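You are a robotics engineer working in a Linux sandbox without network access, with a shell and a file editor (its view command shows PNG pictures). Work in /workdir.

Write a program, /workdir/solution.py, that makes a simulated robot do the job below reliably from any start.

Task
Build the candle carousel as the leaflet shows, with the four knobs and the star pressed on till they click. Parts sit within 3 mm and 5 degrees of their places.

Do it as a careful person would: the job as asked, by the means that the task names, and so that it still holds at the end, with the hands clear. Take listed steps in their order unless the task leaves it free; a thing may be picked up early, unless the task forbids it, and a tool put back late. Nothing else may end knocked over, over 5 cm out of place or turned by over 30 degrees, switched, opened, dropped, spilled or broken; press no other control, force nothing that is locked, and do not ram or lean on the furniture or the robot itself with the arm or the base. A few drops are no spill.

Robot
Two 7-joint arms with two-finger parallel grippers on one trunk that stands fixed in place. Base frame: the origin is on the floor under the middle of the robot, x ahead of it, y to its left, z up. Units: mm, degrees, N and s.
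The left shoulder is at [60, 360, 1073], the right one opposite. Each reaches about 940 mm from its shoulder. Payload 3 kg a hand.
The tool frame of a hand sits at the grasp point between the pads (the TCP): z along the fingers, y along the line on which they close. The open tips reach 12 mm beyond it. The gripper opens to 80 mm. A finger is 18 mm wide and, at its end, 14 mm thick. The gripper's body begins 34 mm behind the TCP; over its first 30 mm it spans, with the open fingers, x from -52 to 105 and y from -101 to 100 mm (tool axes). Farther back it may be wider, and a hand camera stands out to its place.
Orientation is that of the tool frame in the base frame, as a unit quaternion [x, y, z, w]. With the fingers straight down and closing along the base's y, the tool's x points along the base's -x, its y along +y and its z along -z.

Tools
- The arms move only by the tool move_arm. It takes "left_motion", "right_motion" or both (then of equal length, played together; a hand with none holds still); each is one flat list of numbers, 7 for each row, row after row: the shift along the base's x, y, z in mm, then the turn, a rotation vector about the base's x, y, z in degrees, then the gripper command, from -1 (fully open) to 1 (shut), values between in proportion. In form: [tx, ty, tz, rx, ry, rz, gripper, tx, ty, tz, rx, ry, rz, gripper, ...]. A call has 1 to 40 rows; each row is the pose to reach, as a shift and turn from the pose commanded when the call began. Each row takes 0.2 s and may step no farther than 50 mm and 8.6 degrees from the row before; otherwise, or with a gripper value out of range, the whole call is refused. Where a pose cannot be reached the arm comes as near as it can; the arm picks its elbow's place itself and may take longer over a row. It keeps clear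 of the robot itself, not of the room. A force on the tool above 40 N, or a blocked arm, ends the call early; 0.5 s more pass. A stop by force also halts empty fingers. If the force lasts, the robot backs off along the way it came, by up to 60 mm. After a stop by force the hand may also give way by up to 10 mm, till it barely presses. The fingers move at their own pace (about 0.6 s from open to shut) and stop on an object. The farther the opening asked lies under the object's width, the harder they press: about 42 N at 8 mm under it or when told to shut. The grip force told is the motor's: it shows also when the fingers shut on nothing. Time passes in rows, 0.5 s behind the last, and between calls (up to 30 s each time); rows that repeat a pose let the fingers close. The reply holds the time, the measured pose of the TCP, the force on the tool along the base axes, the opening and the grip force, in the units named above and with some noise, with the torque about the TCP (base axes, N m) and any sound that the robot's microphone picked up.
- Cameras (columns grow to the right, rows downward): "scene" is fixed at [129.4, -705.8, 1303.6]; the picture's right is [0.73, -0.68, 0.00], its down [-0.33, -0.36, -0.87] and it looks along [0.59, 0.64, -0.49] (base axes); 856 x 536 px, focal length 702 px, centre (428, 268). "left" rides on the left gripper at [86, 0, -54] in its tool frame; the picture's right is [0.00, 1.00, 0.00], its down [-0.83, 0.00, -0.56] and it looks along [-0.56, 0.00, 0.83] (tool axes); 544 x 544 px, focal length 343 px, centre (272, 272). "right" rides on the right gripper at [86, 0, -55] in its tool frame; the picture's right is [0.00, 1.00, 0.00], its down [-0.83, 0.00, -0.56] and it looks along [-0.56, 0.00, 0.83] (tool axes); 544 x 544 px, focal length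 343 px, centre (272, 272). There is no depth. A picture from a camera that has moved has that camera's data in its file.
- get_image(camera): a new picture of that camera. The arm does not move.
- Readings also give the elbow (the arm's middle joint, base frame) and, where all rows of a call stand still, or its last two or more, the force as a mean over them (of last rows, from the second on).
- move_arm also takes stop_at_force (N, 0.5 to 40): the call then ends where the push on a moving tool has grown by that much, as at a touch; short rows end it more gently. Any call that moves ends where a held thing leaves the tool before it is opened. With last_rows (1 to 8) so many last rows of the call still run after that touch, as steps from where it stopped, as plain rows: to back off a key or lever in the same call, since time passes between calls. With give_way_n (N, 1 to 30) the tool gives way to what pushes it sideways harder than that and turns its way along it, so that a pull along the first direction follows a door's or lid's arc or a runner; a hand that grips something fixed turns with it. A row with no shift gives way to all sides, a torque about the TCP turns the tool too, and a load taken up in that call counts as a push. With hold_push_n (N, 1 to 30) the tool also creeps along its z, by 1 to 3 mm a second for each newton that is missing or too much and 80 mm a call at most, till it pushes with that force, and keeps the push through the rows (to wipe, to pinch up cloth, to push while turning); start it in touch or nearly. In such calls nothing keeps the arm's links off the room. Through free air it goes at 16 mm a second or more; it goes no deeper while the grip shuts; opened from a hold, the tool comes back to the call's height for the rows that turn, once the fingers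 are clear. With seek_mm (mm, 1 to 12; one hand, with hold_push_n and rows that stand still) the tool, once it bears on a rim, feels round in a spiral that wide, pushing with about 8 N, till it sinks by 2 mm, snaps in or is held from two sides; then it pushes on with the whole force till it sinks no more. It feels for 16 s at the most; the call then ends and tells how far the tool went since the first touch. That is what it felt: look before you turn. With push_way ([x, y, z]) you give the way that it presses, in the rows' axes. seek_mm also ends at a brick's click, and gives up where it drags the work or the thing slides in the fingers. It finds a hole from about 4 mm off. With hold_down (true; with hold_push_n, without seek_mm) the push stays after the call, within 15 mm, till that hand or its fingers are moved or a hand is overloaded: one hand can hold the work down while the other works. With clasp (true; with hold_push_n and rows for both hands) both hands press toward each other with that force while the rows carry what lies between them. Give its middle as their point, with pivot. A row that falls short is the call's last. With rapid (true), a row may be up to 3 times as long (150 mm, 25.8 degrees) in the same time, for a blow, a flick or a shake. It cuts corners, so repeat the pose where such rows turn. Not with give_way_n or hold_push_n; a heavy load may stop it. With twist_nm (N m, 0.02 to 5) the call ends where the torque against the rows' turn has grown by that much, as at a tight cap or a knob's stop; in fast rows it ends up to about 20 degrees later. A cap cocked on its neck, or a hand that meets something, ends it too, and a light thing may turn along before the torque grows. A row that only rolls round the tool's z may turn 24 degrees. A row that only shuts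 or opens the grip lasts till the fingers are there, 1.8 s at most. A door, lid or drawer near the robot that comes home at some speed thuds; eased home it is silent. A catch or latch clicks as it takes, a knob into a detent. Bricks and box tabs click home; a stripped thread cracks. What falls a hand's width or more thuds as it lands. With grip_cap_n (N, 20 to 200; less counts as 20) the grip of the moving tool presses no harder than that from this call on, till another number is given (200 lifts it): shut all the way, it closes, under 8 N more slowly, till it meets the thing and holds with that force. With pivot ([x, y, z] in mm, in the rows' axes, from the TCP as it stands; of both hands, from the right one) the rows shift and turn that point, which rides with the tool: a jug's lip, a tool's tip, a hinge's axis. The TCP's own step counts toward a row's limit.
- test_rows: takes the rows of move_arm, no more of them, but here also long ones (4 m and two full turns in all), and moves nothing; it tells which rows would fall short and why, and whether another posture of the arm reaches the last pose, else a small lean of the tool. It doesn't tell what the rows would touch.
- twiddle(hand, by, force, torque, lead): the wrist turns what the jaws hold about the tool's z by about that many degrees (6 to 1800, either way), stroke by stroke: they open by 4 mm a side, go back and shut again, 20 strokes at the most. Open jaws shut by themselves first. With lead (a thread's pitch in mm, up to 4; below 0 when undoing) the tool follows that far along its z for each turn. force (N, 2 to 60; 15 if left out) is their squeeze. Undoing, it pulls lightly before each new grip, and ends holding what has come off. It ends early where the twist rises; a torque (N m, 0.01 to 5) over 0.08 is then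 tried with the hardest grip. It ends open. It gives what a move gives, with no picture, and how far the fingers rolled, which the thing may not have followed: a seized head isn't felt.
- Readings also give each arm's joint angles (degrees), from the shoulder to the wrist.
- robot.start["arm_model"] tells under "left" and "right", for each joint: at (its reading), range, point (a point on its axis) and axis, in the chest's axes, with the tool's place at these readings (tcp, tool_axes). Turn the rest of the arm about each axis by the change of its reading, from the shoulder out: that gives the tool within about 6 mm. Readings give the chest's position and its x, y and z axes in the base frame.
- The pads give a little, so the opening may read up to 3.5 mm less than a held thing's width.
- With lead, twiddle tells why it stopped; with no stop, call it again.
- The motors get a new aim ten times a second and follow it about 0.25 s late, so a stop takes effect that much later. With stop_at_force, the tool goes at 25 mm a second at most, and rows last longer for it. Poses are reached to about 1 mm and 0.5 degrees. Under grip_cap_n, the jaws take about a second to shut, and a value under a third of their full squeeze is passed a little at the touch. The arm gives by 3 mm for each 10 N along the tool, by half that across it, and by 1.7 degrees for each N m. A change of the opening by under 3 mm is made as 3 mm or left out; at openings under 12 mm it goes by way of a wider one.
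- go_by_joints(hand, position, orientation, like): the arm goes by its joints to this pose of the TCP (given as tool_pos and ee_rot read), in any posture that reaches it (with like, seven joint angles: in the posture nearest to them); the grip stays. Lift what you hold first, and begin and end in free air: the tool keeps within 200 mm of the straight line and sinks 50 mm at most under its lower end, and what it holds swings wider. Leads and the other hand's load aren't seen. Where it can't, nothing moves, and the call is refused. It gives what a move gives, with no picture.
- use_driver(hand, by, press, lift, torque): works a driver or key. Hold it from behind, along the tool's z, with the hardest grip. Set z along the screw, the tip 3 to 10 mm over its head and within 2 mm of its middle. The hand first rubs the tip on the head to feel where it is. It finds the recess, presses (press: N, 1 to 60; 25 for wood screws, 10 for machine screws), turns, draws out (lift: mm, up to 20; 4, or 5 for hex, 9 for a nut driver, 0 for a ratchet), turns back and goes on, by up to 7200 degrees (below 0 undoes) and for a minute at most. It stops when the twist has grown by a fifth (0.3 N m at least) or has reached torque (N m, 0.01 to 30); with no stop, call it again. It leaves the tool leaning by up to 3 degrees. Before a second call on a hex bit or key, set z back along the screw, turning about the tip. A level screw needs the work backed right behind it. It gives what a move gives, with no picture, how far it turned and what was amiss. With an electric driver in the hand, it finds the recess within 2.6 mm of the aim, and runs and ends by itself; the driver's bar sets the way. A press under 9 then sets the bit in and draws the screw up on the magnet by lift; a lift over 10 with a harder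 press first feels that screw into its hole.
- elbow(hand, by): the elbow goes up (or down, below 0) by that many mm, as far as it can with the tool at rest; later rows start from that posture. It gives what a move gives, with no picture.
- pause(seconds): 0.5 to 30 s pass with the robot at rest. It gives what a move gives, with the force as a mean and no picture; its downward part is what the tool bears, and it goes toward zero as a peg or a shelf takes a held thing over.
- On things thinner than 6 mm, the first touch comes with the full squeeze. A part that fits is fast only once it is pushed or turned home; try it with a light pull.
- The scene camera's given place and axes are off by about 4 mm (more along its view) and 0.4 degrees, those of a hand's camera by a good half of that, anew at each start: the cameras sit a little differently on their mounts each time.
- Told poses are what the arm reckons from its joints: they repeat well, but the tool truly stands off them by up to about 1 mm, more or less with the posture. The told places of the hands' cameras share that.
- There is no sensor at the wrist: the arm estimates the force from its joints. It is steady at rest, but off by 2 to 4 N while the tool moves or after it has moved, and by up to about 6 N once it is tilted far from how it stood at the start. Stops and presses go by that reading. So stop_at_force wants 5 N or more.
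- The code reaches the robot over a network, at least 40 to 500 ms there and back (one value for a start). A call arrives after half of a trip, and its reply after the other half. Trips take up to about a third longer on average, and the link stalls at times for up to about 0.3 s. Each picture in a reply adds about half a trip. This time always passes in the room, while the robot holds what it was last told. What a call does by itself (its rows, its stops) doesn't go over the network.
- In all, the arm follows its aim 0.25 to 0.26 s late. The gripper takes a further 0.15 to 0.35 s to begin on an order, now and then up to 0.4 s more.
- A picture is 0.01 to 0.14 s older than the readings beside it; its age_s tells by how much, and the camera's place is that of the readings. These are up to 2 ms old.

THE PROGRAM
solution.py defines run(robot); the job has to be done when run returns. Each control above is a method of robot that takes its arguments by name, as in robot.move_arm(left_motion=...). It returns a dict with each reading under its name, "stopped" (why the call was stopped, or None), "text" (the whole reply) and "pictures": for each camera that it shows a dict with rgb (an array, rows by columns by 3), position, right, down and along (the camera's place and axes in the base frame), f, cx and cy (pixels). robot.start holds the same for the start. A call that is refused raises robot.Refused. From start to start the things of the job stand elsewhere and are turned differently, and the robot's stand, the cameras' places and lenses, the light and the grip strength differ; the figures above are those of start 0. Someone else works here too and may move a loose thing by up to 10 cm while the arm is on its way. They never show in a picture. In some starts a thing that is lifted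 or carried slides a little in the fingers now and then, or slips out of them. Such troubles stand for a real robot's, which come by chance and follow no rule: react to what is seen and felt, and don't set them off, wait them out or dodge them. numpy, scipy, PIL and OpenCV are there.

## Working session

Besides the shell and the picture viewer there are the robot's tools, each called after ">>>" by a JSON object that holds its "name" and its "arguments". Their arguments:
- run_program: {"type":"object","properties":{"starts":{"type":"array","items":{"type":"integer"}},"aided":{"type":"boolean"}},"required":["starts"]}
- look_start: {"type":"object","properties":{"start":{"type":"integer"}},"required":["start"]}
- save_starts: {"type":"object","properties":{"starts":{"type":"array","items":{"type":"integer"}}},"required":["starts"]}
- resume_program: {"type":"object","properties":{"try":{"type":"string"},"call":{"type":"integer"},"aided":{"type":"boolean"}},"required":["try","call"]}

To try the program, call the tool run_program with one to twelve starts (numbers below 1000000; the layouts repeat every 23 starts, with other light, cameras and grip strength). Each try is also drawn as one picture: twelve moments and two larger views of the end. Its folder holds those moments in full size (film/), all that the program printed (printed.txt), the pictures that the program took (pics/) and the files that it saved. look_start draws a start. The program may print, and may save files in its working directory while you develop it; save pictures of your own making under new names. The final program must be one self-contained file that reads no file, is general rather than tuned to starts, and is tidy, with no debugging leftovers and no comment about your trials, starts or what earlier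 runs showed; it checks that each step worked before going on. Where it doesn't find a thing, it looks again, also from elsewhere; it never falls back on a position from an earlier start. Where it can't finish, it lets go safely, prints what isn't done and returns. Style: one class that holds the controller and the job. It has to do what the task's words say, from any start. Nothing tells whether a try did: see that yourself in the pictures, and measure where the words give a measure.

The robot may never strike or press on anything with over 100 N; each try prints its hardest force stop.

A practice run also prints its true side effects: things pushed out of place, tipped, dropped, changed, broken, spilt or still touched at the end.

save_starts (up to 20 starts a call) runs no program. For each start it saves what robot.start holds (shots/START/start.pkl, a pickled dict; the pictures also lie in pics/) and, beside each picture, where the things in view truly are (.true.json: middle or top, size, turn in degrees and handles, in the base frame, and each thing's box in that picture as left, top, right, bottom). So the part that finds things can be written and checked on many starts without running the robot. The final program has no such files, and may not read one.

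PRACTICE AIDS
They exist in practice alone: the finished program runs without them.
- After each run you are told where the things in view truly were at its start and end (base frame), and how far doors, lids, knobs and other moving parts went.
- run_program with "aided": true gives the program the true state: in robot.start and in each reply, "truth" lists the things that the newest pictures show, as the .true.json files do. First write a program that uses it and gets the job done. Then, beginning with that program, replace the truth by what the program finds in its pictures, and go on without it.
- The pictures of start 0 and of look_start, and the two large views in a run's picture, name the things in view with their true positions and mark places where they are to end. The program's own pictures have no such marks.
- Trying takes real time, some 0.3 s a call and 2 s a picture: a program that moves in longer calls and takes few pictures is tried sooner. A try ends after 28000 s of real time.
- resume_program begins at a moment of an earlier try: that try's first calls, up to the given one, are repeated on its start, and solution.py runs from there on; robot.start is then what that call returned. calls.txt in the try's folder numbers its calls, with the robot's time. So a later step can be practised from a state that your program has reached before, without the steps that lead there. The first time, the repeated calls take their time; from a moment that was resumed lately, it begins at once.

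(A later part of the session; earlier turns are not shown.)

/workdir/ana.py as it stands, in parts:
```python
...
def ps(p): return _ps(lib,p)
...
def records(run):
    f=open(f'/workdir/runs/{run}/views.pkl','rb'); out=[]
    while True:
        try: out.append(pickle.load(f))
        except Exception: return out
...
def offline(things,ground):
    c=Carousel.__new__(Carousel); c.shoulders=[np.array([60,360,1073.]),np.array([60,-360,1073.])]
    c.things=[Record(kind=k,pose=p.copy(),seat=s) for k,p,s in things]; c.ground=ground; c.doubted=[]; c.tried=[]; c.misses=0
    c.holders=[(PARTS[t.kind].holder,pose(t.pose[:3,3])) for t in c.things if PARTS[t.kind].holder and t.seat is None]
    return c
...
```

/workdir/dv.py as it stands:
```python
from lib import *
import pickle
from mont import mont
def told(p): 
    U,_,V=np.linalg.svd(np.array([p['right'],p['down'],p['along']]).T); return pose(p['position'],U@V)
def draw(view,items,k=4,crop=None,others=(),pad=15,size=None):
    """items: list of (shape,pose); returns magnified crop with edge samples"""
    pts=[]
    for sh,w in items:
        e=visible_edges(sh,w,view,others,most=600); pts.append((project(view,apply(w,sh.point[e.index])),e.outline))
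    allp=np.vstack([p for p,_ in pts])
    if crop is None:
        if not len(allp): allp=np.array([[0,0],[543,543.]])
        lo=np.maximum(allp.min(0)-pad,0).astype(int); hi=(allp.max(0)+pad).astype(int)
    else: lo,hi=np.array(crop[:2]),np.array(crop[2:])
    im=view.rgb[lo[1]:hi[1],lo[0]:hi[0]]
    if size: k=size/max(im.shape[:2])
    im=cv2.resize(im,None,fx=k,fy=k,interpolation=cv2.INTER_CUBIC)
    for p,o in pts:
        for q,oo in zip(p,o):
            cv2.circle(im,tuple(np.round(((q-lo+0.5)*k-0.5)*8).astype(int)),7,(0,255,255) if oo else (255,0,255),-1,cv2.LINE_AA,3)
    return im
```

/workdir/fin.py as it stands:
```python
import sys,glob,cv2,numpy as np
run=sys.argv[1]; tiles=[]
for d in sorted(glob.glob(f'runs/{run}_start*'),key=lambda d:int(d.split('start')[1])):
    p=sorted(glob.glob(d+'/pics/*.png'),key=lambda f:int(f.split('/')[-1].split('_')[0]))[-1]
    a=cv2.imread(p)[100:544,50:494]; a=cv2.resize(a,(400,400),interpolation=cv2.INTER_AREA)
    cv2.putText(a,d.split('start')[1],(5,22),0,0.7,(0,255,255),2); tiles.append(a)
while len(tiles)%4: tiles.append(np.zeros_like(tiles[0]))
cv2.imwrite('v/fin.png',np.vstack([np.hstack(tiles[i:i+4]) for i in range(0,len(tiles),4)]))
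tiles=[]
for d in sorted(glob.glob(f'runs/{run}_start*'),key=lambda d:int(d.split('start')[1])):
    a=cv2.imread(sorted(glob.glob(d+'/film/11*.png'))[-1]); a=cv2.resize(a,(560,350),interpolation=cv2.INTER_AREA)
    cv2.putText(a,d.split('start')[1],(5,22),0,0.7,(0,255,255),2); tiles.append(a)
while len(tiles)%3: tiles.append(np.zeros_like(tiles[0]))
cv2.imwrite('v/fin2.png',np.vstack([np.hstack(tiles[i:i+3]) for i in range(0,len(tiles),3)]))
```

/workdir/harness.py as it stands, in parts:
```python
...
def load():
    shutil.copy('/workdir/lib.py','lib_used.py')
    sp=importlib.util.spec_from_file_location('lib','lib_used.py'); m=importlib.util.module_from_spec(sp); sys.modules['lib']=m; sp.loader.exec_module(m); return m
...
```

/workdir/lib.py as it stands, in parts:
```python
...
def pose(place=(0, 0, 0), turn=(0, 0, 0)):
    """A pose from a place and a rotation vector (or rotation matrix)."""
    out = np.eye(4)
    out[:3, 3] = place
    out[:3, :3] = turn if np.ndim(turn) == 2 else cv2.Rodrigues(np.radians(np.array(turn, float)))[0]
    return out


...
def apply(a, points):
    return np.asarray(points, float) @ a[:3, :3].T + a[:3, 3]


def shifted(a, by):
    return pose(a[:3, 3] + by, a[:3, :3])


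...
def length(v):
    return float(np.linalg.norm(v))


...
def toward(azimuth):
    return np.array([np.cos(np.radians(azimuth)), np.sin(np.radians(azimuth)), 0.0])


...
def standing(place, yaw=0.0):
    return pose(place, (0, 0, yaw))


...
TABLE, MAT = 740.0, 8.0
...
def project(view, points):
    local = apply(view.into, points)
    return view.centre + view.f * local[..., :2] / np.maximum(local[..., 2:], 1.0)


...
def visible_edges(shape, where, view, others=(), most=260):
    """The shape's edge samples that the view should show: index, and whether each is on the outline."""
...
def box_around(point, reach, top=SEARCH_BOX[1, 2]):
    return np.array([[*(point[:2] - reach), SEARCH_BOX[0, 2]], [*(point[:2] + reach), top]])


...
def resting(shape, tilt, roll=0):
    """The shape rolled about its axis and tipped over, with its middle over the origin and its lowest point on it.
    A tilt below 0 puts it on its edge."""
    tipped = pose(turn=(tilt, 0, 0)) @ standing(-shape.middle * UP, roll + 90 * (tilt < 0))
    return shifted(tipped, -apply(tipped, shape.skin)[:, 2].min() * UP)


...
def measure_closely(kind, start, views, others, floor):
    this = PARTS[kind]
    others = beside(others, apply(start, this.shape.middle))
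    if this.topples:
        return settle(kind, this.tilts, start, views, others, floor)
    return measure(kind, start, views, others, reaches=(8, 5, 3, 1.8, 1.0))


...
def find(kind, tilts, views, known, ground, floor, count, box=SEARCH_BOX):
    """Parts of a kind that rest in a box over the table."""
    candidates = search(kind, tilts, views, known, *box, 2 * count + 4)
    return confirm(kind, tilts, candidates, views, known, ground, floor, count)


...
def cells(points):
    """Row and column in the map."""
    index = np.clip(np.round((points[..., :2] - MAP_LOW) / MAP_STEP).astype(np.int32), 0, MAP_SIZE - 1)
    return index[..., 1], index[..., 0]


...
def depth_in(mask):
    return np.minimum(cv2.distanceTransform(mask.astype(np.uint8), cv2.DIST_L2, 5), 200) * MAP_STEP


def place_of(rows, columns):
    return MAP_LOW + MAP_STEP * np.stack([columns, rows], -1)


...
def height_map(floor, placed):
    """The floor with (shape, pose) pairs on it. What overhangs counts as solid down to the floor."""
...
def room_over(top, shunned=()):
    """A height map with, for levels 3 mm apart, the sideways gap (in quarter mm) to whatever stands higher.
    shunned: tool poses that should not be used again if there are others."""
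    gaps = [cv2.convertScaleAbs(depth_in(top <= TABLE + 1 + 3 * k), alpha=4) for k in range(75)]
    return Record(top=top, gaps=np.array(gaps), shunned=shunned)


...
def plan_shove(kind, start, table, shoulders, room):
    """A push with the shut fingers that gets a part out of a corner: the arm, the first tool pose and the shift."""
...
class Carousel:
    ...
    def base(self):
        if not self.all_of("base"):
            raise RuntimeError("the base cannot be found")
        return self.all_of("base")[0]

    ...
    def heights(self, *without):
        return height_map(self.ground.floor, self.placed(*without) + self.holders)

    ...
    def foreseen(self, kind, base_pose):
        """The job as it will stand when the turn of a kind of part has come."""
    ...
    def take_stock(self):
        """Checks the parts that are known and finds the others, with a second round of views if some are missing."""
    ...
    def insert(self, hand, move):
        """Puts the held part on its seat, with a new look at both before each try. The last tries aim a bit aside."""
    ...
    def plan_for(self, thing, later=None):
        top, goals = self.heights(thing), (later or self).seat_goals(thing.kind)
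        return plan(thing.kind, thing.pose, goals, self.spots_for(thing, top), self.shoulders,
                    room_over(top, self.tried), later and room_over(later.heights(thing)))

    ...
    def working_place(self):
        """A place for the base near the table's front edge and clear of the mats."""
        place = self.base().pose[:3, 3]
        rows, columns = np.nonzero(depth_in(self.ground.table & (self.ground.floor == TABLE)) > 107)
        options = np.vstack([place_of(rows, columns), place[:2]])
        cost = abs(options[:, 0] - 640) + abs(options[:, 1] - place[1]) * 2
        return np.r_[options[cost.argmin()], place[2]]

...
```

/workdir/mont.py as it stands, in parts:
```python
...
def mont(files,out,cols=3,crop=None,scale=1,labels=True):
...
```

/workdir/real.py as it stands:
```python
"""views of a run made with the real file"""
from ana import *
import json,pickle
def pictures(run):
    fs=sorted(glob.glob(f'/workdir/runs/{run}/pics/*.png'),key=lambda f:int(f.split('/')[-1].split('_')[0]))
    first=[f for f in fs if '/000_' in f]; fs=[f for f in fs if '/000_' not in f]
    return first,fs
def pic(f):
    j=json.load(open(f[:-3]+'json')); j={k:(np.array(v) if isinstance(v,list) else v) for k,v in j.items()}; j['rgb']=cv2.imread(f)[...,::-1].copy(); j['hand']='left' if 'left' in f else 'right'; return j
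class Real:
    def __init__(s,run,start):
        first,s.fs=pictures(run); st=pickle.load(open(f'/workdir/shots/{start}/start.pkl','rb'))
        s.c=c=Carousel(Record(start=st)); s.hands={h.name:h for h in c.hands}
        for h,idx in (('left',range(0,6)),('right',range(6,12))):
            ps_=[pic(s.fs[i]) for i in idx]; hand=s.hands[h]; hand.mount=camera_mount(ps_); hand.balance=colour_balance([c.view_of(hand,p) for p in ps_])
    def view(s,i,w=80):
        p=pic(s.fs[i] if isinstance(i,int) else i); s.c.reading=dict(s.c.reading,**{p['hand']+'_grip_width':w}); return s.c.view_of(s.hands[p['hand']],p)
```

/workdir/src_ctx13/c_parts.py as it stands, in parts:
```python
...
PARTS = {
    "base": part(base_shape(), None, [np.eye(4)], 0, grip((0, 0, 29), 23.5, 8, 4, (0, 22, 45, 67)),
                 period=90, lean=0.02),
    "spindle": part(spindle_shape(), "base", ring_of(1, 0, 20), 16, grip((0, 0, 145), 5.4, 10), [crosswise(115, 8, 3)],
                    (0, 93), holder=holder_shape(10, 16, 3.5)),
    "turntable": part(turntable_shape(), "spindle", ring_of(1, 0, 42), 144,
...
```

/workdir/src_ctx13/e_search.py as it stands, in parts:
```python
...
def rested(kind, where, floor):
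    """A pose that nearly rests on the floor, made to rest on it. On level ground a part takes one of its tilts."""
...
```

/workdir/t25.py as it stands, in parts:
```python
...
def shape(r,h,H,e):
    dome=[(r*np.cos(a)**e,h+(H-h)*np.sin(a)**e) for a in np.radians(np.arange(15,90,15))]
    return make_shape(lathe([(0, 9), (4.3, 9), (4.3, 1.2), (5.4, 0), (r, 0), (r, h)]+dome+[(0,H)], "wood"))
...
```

View /workdir/v/m.png

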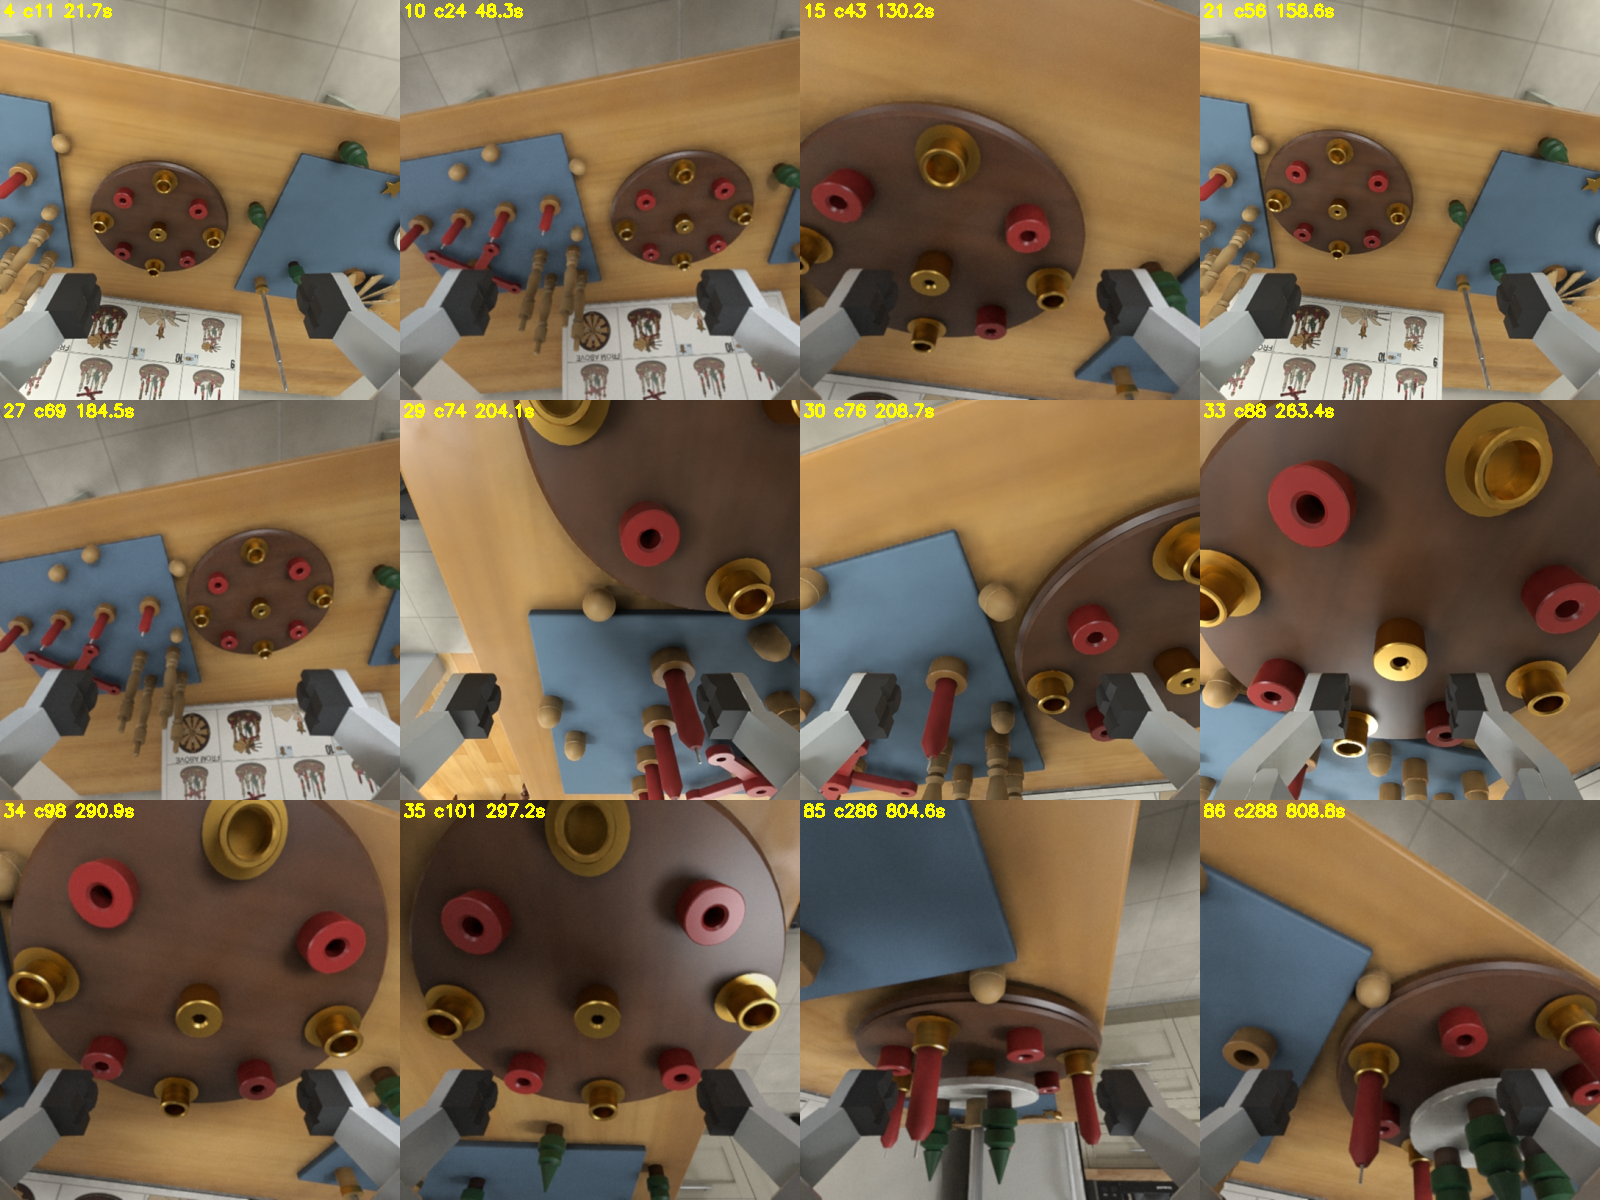

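```bash
cd /workdir; sed -n 90,99p src/c_parts.py; cat > /tmp/st179.py <<'EOF'
import sys; sys.path.insert(0,'/workdir')
from real import *
R=Real('065_start179',179); c=R.c
def stock(idx):
    views=[R.view(i) for i in idx]; c.survey=lambda st:views; c.take_stock()
stock(range(17,29))
for t in c.things: print(t.kind,ps(t.pose))
print('work',c.working_place())
pickle.dump(([(t.kind,t.pose,t.seat) for t in c.things],c.ground),open('/tmp/s179a.pkl','wb'))
for a,b in ((85,86),(143,144),(145,146),(177,178)):
    views=[R.view(a),R.view(b)]
    found=find('knob',(0,),views,[(PARTS['base'].shape,standing((641,30,740),-88))],c.ground,c.ground.floor,1,box_around(np.array([580,-70,750.]),50,790))
    r=measure_closely('knob',found[0].pose,views,[(PARTS['base'].shape,standing((641,30,740),-88))],c.ground.floor); print(a,ps(r.pose),r.share,'gap',length(r.pose[:2,3]-(641,30))-110.5)
EOF
python /tmp/st179.py
```

```text
    return shape


def grip(at, width, dip, turns=24, azimuths=(0,), tilts=(-45, -32, -20, -10, 0, 10, 18, 25, 30, 34),
         asides=(0,), price=0):
    """A way to hold a part: the point between the pads, the width there, how far below it the fingers reach, in how
    many like places round the part it is found, the ways in which the fingers may point, and how far off the point."""
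    return Record(at=np.array(at, float), width=width, dips=np.atleast_1d(dip), turns=turns, azimuths=azimuths,
                  tilts=tilts, asides=asides, price=price)

base (699.9 29.6 741.4 | t0.1 az8 yaw1.8)
turntable (671.6 456.4 756.7 | t0.2 az-132 yaw101.5)
fan (854.7 428.1 750.6 | t0.8 az44 yaw-3.4)
brace (790.5 -280.4 757.0 | t0.4 az16 yaw45.3)
spindle (834.1 247.1 751.7 | t0.2 az154 yaw0.0)
pillar (775.1 -163.0 750.9 | t0.6 az-156 yaw-0.0)
pillar (774.7 -108.3 751.0 | t0.4 az-159 yaw-0.0)
pillar (832.7 -108.8 751.9 | t0.5 az37 yaw-0.0)
pillar (833.5 -163.0 751.7 | t0.2 az-6 yaw0.0)
candle (680.9 -184.0 749.5 | t1.3 az-138 yaw-0.0)
candle (679.1 -250.4 751.7 | t0.3 az-100 yaw-0.0)
candle (679.9 -315.7 750.6 | t0.6 az-116 yaw-0.0)
candle (679.9 -118.2 750.5 | t0.5 az-164 yaw-0.0)
tree (577.8 278.3 739.4 | t2.3 az-161 yaw-0.0)
tree (786.0 290.7 748.3 | t1.3 az176 yaw-0.0)
tree (686.1 192.7 739.7 | t1.3 az175 yaw-0.0)
star (597.3 378.0 758.6 | t100.0 az-41 yaw48.1)
knob (591.1 -168.4 749.3 | t4.2 az52 yaw120.6)
knob (736.4 -94.2 751.4 | t2.9 az58 yaw120.5)
knob (607.7 -219.7 750.1 | t2.2 az31 yaw120.0)
knob (630.7 -72.3 745.8 | t25.5 az96 yaw-127.8)
work [640.          30.         741.35663312]
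85 (605.7 -65.7 744.5 | t50.1 az-118 yaw-33.9) 0.6134485195980984 gap -8.546214012722402Traceback (most recent call last):
  File "/tmp/st179.py", line 13, in <module>
    r=measure_closely('knob',found[0].pose,views,[(PARTS['base'].shape,standing((641,30,740),-88))],c.ground.floor); print(a,ps(r.pose),r.share,'gap',length(r.pose[:2,3]-(641,30))-110.5)
                             ~~~~~^^^
IndexError: list index out of range
```

```bash
cd /workdir; cat > /tmp/st179.py <<'EOF'
import sys; sys.path.insert(0,'/workdir')
from real import *
R=Real('065_start179',179); c=R.c
things,ground=pickle.load(open('/tmp/s179a.pkl','rb'))
ims=[]
for a,b,bx,p0 in ((29,30,700,(630,-72)),(85,86,641,(600,-72)),(143,144,641,(600,-72)),(145,146,641,(580,-62)),(177,178,641,(580,-62))):
    views=[R.view(a),R.view(b)]; base=[(PARTS['base'].shape,standing((bx,30,740),-88))]; floor=height_map(ground.floor,base)
    best=[]
    for dx,dy in product((-8,0,8),(-8,0,8)):
        best.append(measure_closely('knob',standing((p0[0]+dx,p0[1]+dy,740)),views,base,floor))
    r=max(best,key=lambda r:r.share); m=apply(r.pose,(0,0,10.5)); print(a,ps(r.pose),r.share,'gap',length(m[:2]-(bx,30))-110.5, ps(rested('knob',r.pose,floor)))
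    for v in views:
        im=v.rgb.copy(); sh=PARTS['knob'].shape; e=visible_edges(sh,r.pose,v,base)
        for q in project(v,apply(r.pose,sh.point[e.index])): im[int(round(q[1])),int(round(q[0]))]=(0,255,255)
        x,y=project(v,m).astype(int); ims.append(cv2.resize(im[y-60:y+60,x-60:x+60],(320,320),interpolation=cv2.INTER_CUBIC))
mont(ims,'v/m.png',4,scale=1)
EOF
python /tmp/st179.py; cat src/e_search.py | sed -n 1,268p | grep -n "^def " 
```

```text
29 (629.8 -73.4 744.6 | t32.7 az78 yaw162.2) 0.5855118889685306 gap 9.227146934377188 (629.8 -73.4 745.1 | t32.7 az78 yaw162.2)
85 (605.7 -64.7 745.2 | t56.4 az-115 yaw-28.2) 0.6227580463065541 gap -0.7294890906061227 (605.7 -64.7 745.2 | t56.4 az-115 yaw-28.2)
143 (603.6 -70.6 740.0 | t10.9 az-124 yaw-1.8) 0.4678410572455661 gap -1.2295405155327188 (603.6 -70.6 741.8 | t10.9 az-124 yaw-1.8)
145 (574.5 -56.4 739.7 | t0.6 az-112 yaw-0.0) 0.5705273543672453 gap -1.3600571561506598 (574.5 -56.4 740.1 | t0.6 az-112 yaw-0.0)
177 (570.5 -59.1 739.7 | t2.6 az-163 yaw-119.7) 0.5639021056621366 gap 3.4817518300147157 (570.5 -59.1 740.4 | t2.6 az-163 yaw-119.7)
9:def box_around(point, reach, top=SEARCH_BOX[1, 2]):
13:def unexplained(view, known, colour):
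25:def lens_of(view):
29:def stain(view, known, colour, power=1):
35:def colour_volume(views, known, colour, low, size, step=VOXEL):
46:def resting(shape, tilt, roll=0):
54:def probes(kind, tilt, count, depth=0.8):
69:def rests(kind, tilts, step):
78:def search(kind, tilts, views, known, low, high, most):
110:def search_askew(kind, views, known, place):
140:def peaks(score, places, most):
149:def measure(kind, start, views, others, shift=6.0, reaches=(5, 3, 1.8, 1.0)):
157:def sinking(shape, where, floor):
164:def unrest(shape, where, floor):
170:def rested(kind, where, floor):
182:def settle(kind, tilts, near, views, others, floor):
198:def measure_closely(kind, start, views, others, floor):
206:def overlaps(shape, where, others):
217:def best_views(views, point, most):
224:def beside(others, point, reach=150.0):
229:def on_table(ground, point):
235:def confirm(kind, tilts, candidates, views, known, ground, floor, count):
257:def find(kind, tilts, views, known, ground, floor, count, box=SEARCH_BOX):
263:def find_fallen(kind, views, known, ground, floor, place):
```

View /workdir/v/m.png

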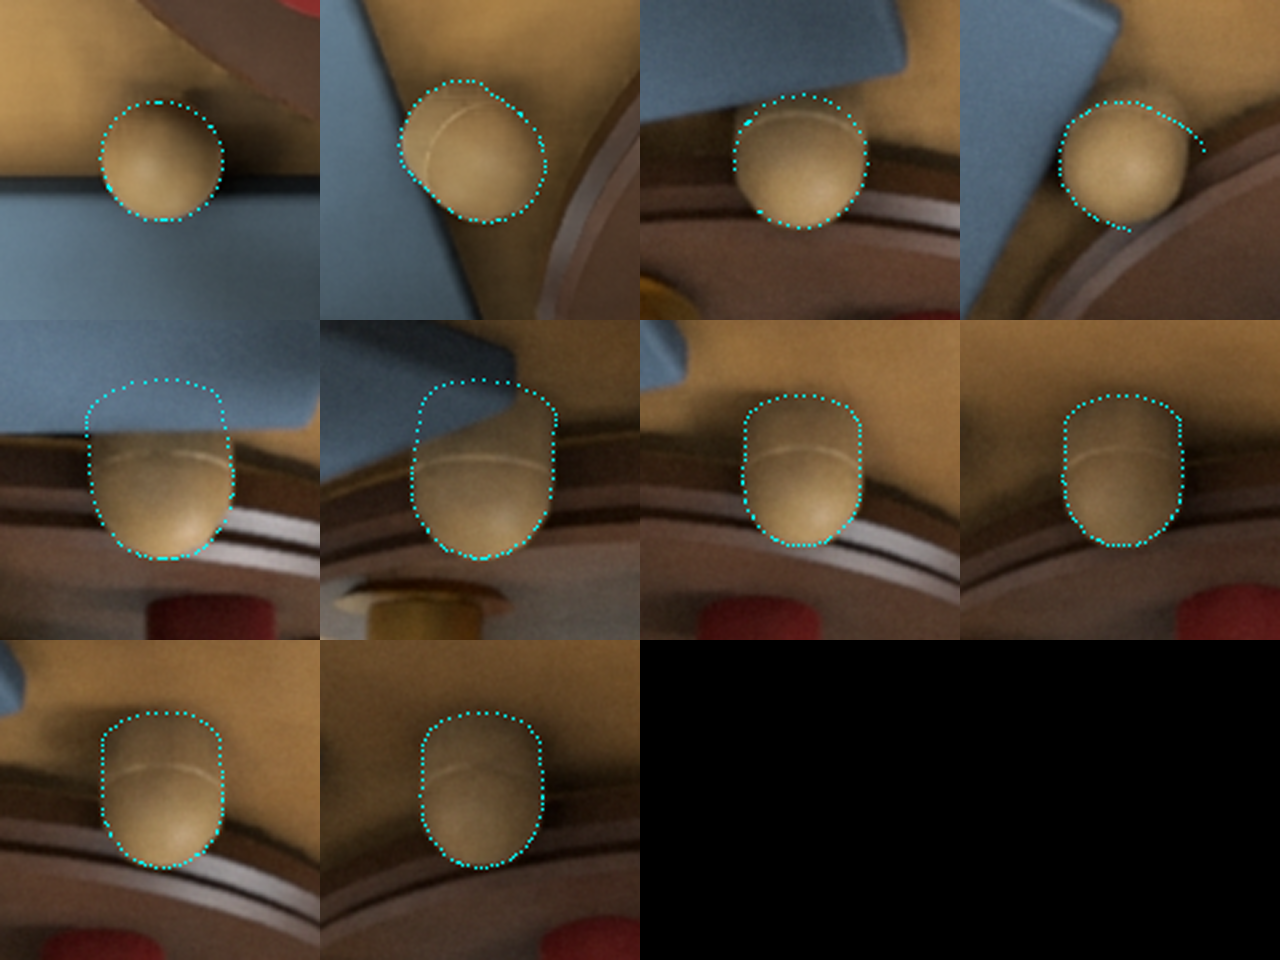

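```bash
cd /workdir; cat > /tmp/cover.py <<'EOF'
import sys; sys.path.insert(0,'/workdir')
from ana import *
things,ground=pickle.load(open('/tmp/s179a.pkl','rb'))
def scene(by=45):
    c=offline(things,ground); c.things=[t for t in c.things if t.kind!='knob']
    l=c.foreseen('knob',standing((641,by,740),-88)); l.things=[t for t in l.things if t.seat is not None or t.kind in('fan','star')]
    return l
def trial(kind,tilt,yaw,gap,az,by=45):
    c=scene(by); this=PARTS[kind]; rest=standing((0,0,0),az+yaw)@resting(this.shape,tilt)
    sk=apply(rest,this.shape.skin); mid=sk.mean(0)*(1,1,0); sk-=mid
    r=101+gap-(sk@toward(az)).min(); p=np.array([641,by,740.])+r*toward(az)
    w=shifted(rest,p-mid)
    if (ground.floor[cells(apply(w,this.shape.skin))]>741).any() or depth_in(ground.table)[cells(p)]<9: return '   .   '
    t=Record(kind=kind,pose=w,seat=None); c.things.append(t)
    m=c.plan_for(t)
    if m.cost<np.inf: return 'g%-6.0f'%m.cost
    s=plan_shove(kind,w,ground.table,c.shoulders,room_over(c.heights(t)))
    return 's%-6.0f'%s.cost if s.cost<np.inf else 'NONE   '
if __name__=='__main__':
    if len(sys.argv)>2: PARTS['knob'].upright.asides=eval(sys.argv[2])
    azs=range(0,360,30); print('       ',''.join('%-7d'%a for a in azs))
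    for tilt,yaw,gap in eval(sys.argv[1]):
        t0=time.time(); print(tilt,yaw,gap,' ',''.join(trial('knob',tilt,yaw,gap,az) for az in azs),'%.0fs'%(time.time()-t0),flush=True)
EOF
(python /tmp/cover.py "[(0,0,0),(0,0,4),(0,0,10),(0,0,20)]" > /tmp/c1.txt &  python /tmp/cover.py "[(0,0,0),(0,0,4),(0,0,10),(0,0,20)]" "(0,-6,6)" > /tmp/c2.txt; wait); cat /tmp/c1.txt /tmp/c2.txt
```

```text
        0      30     60     90     120    150    180    210    240    270    300    330    
0 0 0   NONE   s22    s-2    s-0    s1     s19       .   s19    s4     s21    s21    NONE    70s
0 0 4   NONE   s0     s-5    s-4    s-3    s-0       .   s-0    s1        .   s-1    NONE    65s
0 0 10   NONE   g3     g2     g2     g2        .      .      .   g6        .   g6     s-3     17s
0 0 20   NONE   g1     g1     g1     g0        .      .      .   g3        .   g3     g3      11s
        0      30     60     90     120    150    180    210    240    270    300    330    
0 0 0   NONE   s8     s-2    s-0    g6     s2        .   s2     s4     g6     s5     NONE    85s
0 0 4   NONE   g5     g4     g4     g4     g4        .   g4     g8        .   g8     NONE    31s
0 0 10   NONE   g3     g2     g2     g2        .      .      .   g6        .   g6     g8      17s
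0 0 20   NONE   g1     g1     g1     g0        .      .      .   g3        .   g3     g3      15s
```

```bash
cd /workdir; cat > /tmp/wp.py <<'EOF'
import sys; sys.path.insert(0,'/workdir')
from ana import *
def wp(c,lim):
    place = c.base().pose[:3, 3]; open_=c.ground.floor == TABLE
    rows, columns = np.nonzero(depth_in(c.ground.table & open_) > 107)
    options = np.vstack([place_of(rows, columns), place[:2]])
    crowd=np.maximum(lim-depth_in(open_)[cells(options)],0)
    cost = abs(options[:, 0] - 640) + abs(options[:, 1] - place[1]) * 2+3*crowd
    o=options[cost.argmin()]; return o, depth_in(open_)[cells(o)]
seen={}
for f in sorted(glob.glob('/workdir/runs/0[3-6]*/views.pkl')):
    run=f.split('/')[-2]
    for r in records(run):
        if r[0]=='stock' and sum(s is not None for k,p,s in r[1])==1:
            c=offline(r[1],r[2]); a,d=wp(c,0); b,e=wp(c,135)
            print(int(run.split('start')[1])%23,run,np.round(c.base().pose[:2,3]),np.round(a),round(float(d)),np.round(b-a),round(float(e)))
things,ground=pickle.load(open('/tmp/s179a.pkl','rb')); c=offline(things,ground); print(179,wp(c,0),wp(c,135))
EOF
python /tmp/wp.py | sort -n
```

```text
0 031_start4600 [785. -39.] [686. -39.] 124 [0. 8.] 132
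0 055_start92 [786. -41.] [685. -40.] 126 [0. 6.] 132
2 031_start4602 [713.  48.] [640.  48.] 129 [0. 6.] 135
2 055_start94 [713.  48.] [640.  48.] 129 [0. 6.] 135
2 055_start94 [791.  85.] [640.  86.] 114 [  0. -21.] 135
3 031_start4626 [754.  27.] [640.  27.] 138 [0. 0.] 138
3 055_start95 [753.  25.] [640.  26.] 138 [0. 0.] 138
4 047_start73 [789.  61.] [685.  62.] 142 [0. 0.] 142
4 060_start142 [787.  60.] [685.  60.] 141 [0. 0.] 141
5 047_start74 [711.  64.] [640.  63.] 143 [0. 0.] 143
6 031_start4629 [790.  12.] [640.  12.] 129 [ 0. -6.] 135
6 055_start98 [787.  13.] [640.  12.] 130 [ 0. -4.] 135
6 060_start144 [789.  13.] [640.  14.] 129 [ 0. -6.] 135
11 047_start80 [748.  -5.] [640.  -6.] 129 [0. 6.] 135
11 060_start149 [699. -23.] [640. -24.] 112 [ 0. 22.] 135
11 060_start149 [748.  -5.] [640.  -6.] 130 [0. 4.] 135
12 055_start104 [736.  20.] [640.  20.] 154 [0. 0.] 154
14 055_start106 [685. -48.] [684. -48.] 134 [0. 0.] 134
14 055_start106 [763. -49.] [684. -50.] 132 [0. 2.] 134
14 060_start152 [765. -48.] [685. -48.] 134 [0. 0.] 134
15 060_start130 [735. 109.] [640. 110.] 138 [0. 0.] 138
17 060_start132 [722.   3.] [640.   3.] 132 [0. 3.] 135
19 047_start111 [755. 134.] [640. 135.] 134 [ 0. -2.] 135
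19 047_start42 [755. 134.] [640. 134.] 134 [ 0. -2.] 135
19 047_start88 [756. 135.] [640. 135.] 134 [ 0. -2.] 135
19 055_start134 [755. 134.] [640. 134.] 134 [ 0. -2.] 135
19 060_start157 [755. 134.] [640. 135.] 134 [ 0. -2.] 135
179 (array([640.,  30.]), np.float32(109.5)) (array([640. ,  55.5]), np.float32(135.0))
```

```bash
cd /workdir && cmp solution.py final_063.py && echo same && wc -l solution.py src/*.py && python fin.py 065 && ls runs | tail -12
```

```text
same
  1964 solution.py
    83 src/a_head.py
   140 src/b_shapes.py
   184 src/c_parts.py
   163 src/d_vision.py
   268 src/e_search.py
   374 src/f_room.py
   752 src/g_job.py
  3928 total
064_start170
064_start171
064_start172
064_start173
064_start174
065_start175
065_start176
065_start177
065_start178
065_start179
065_start180
065_start181
```

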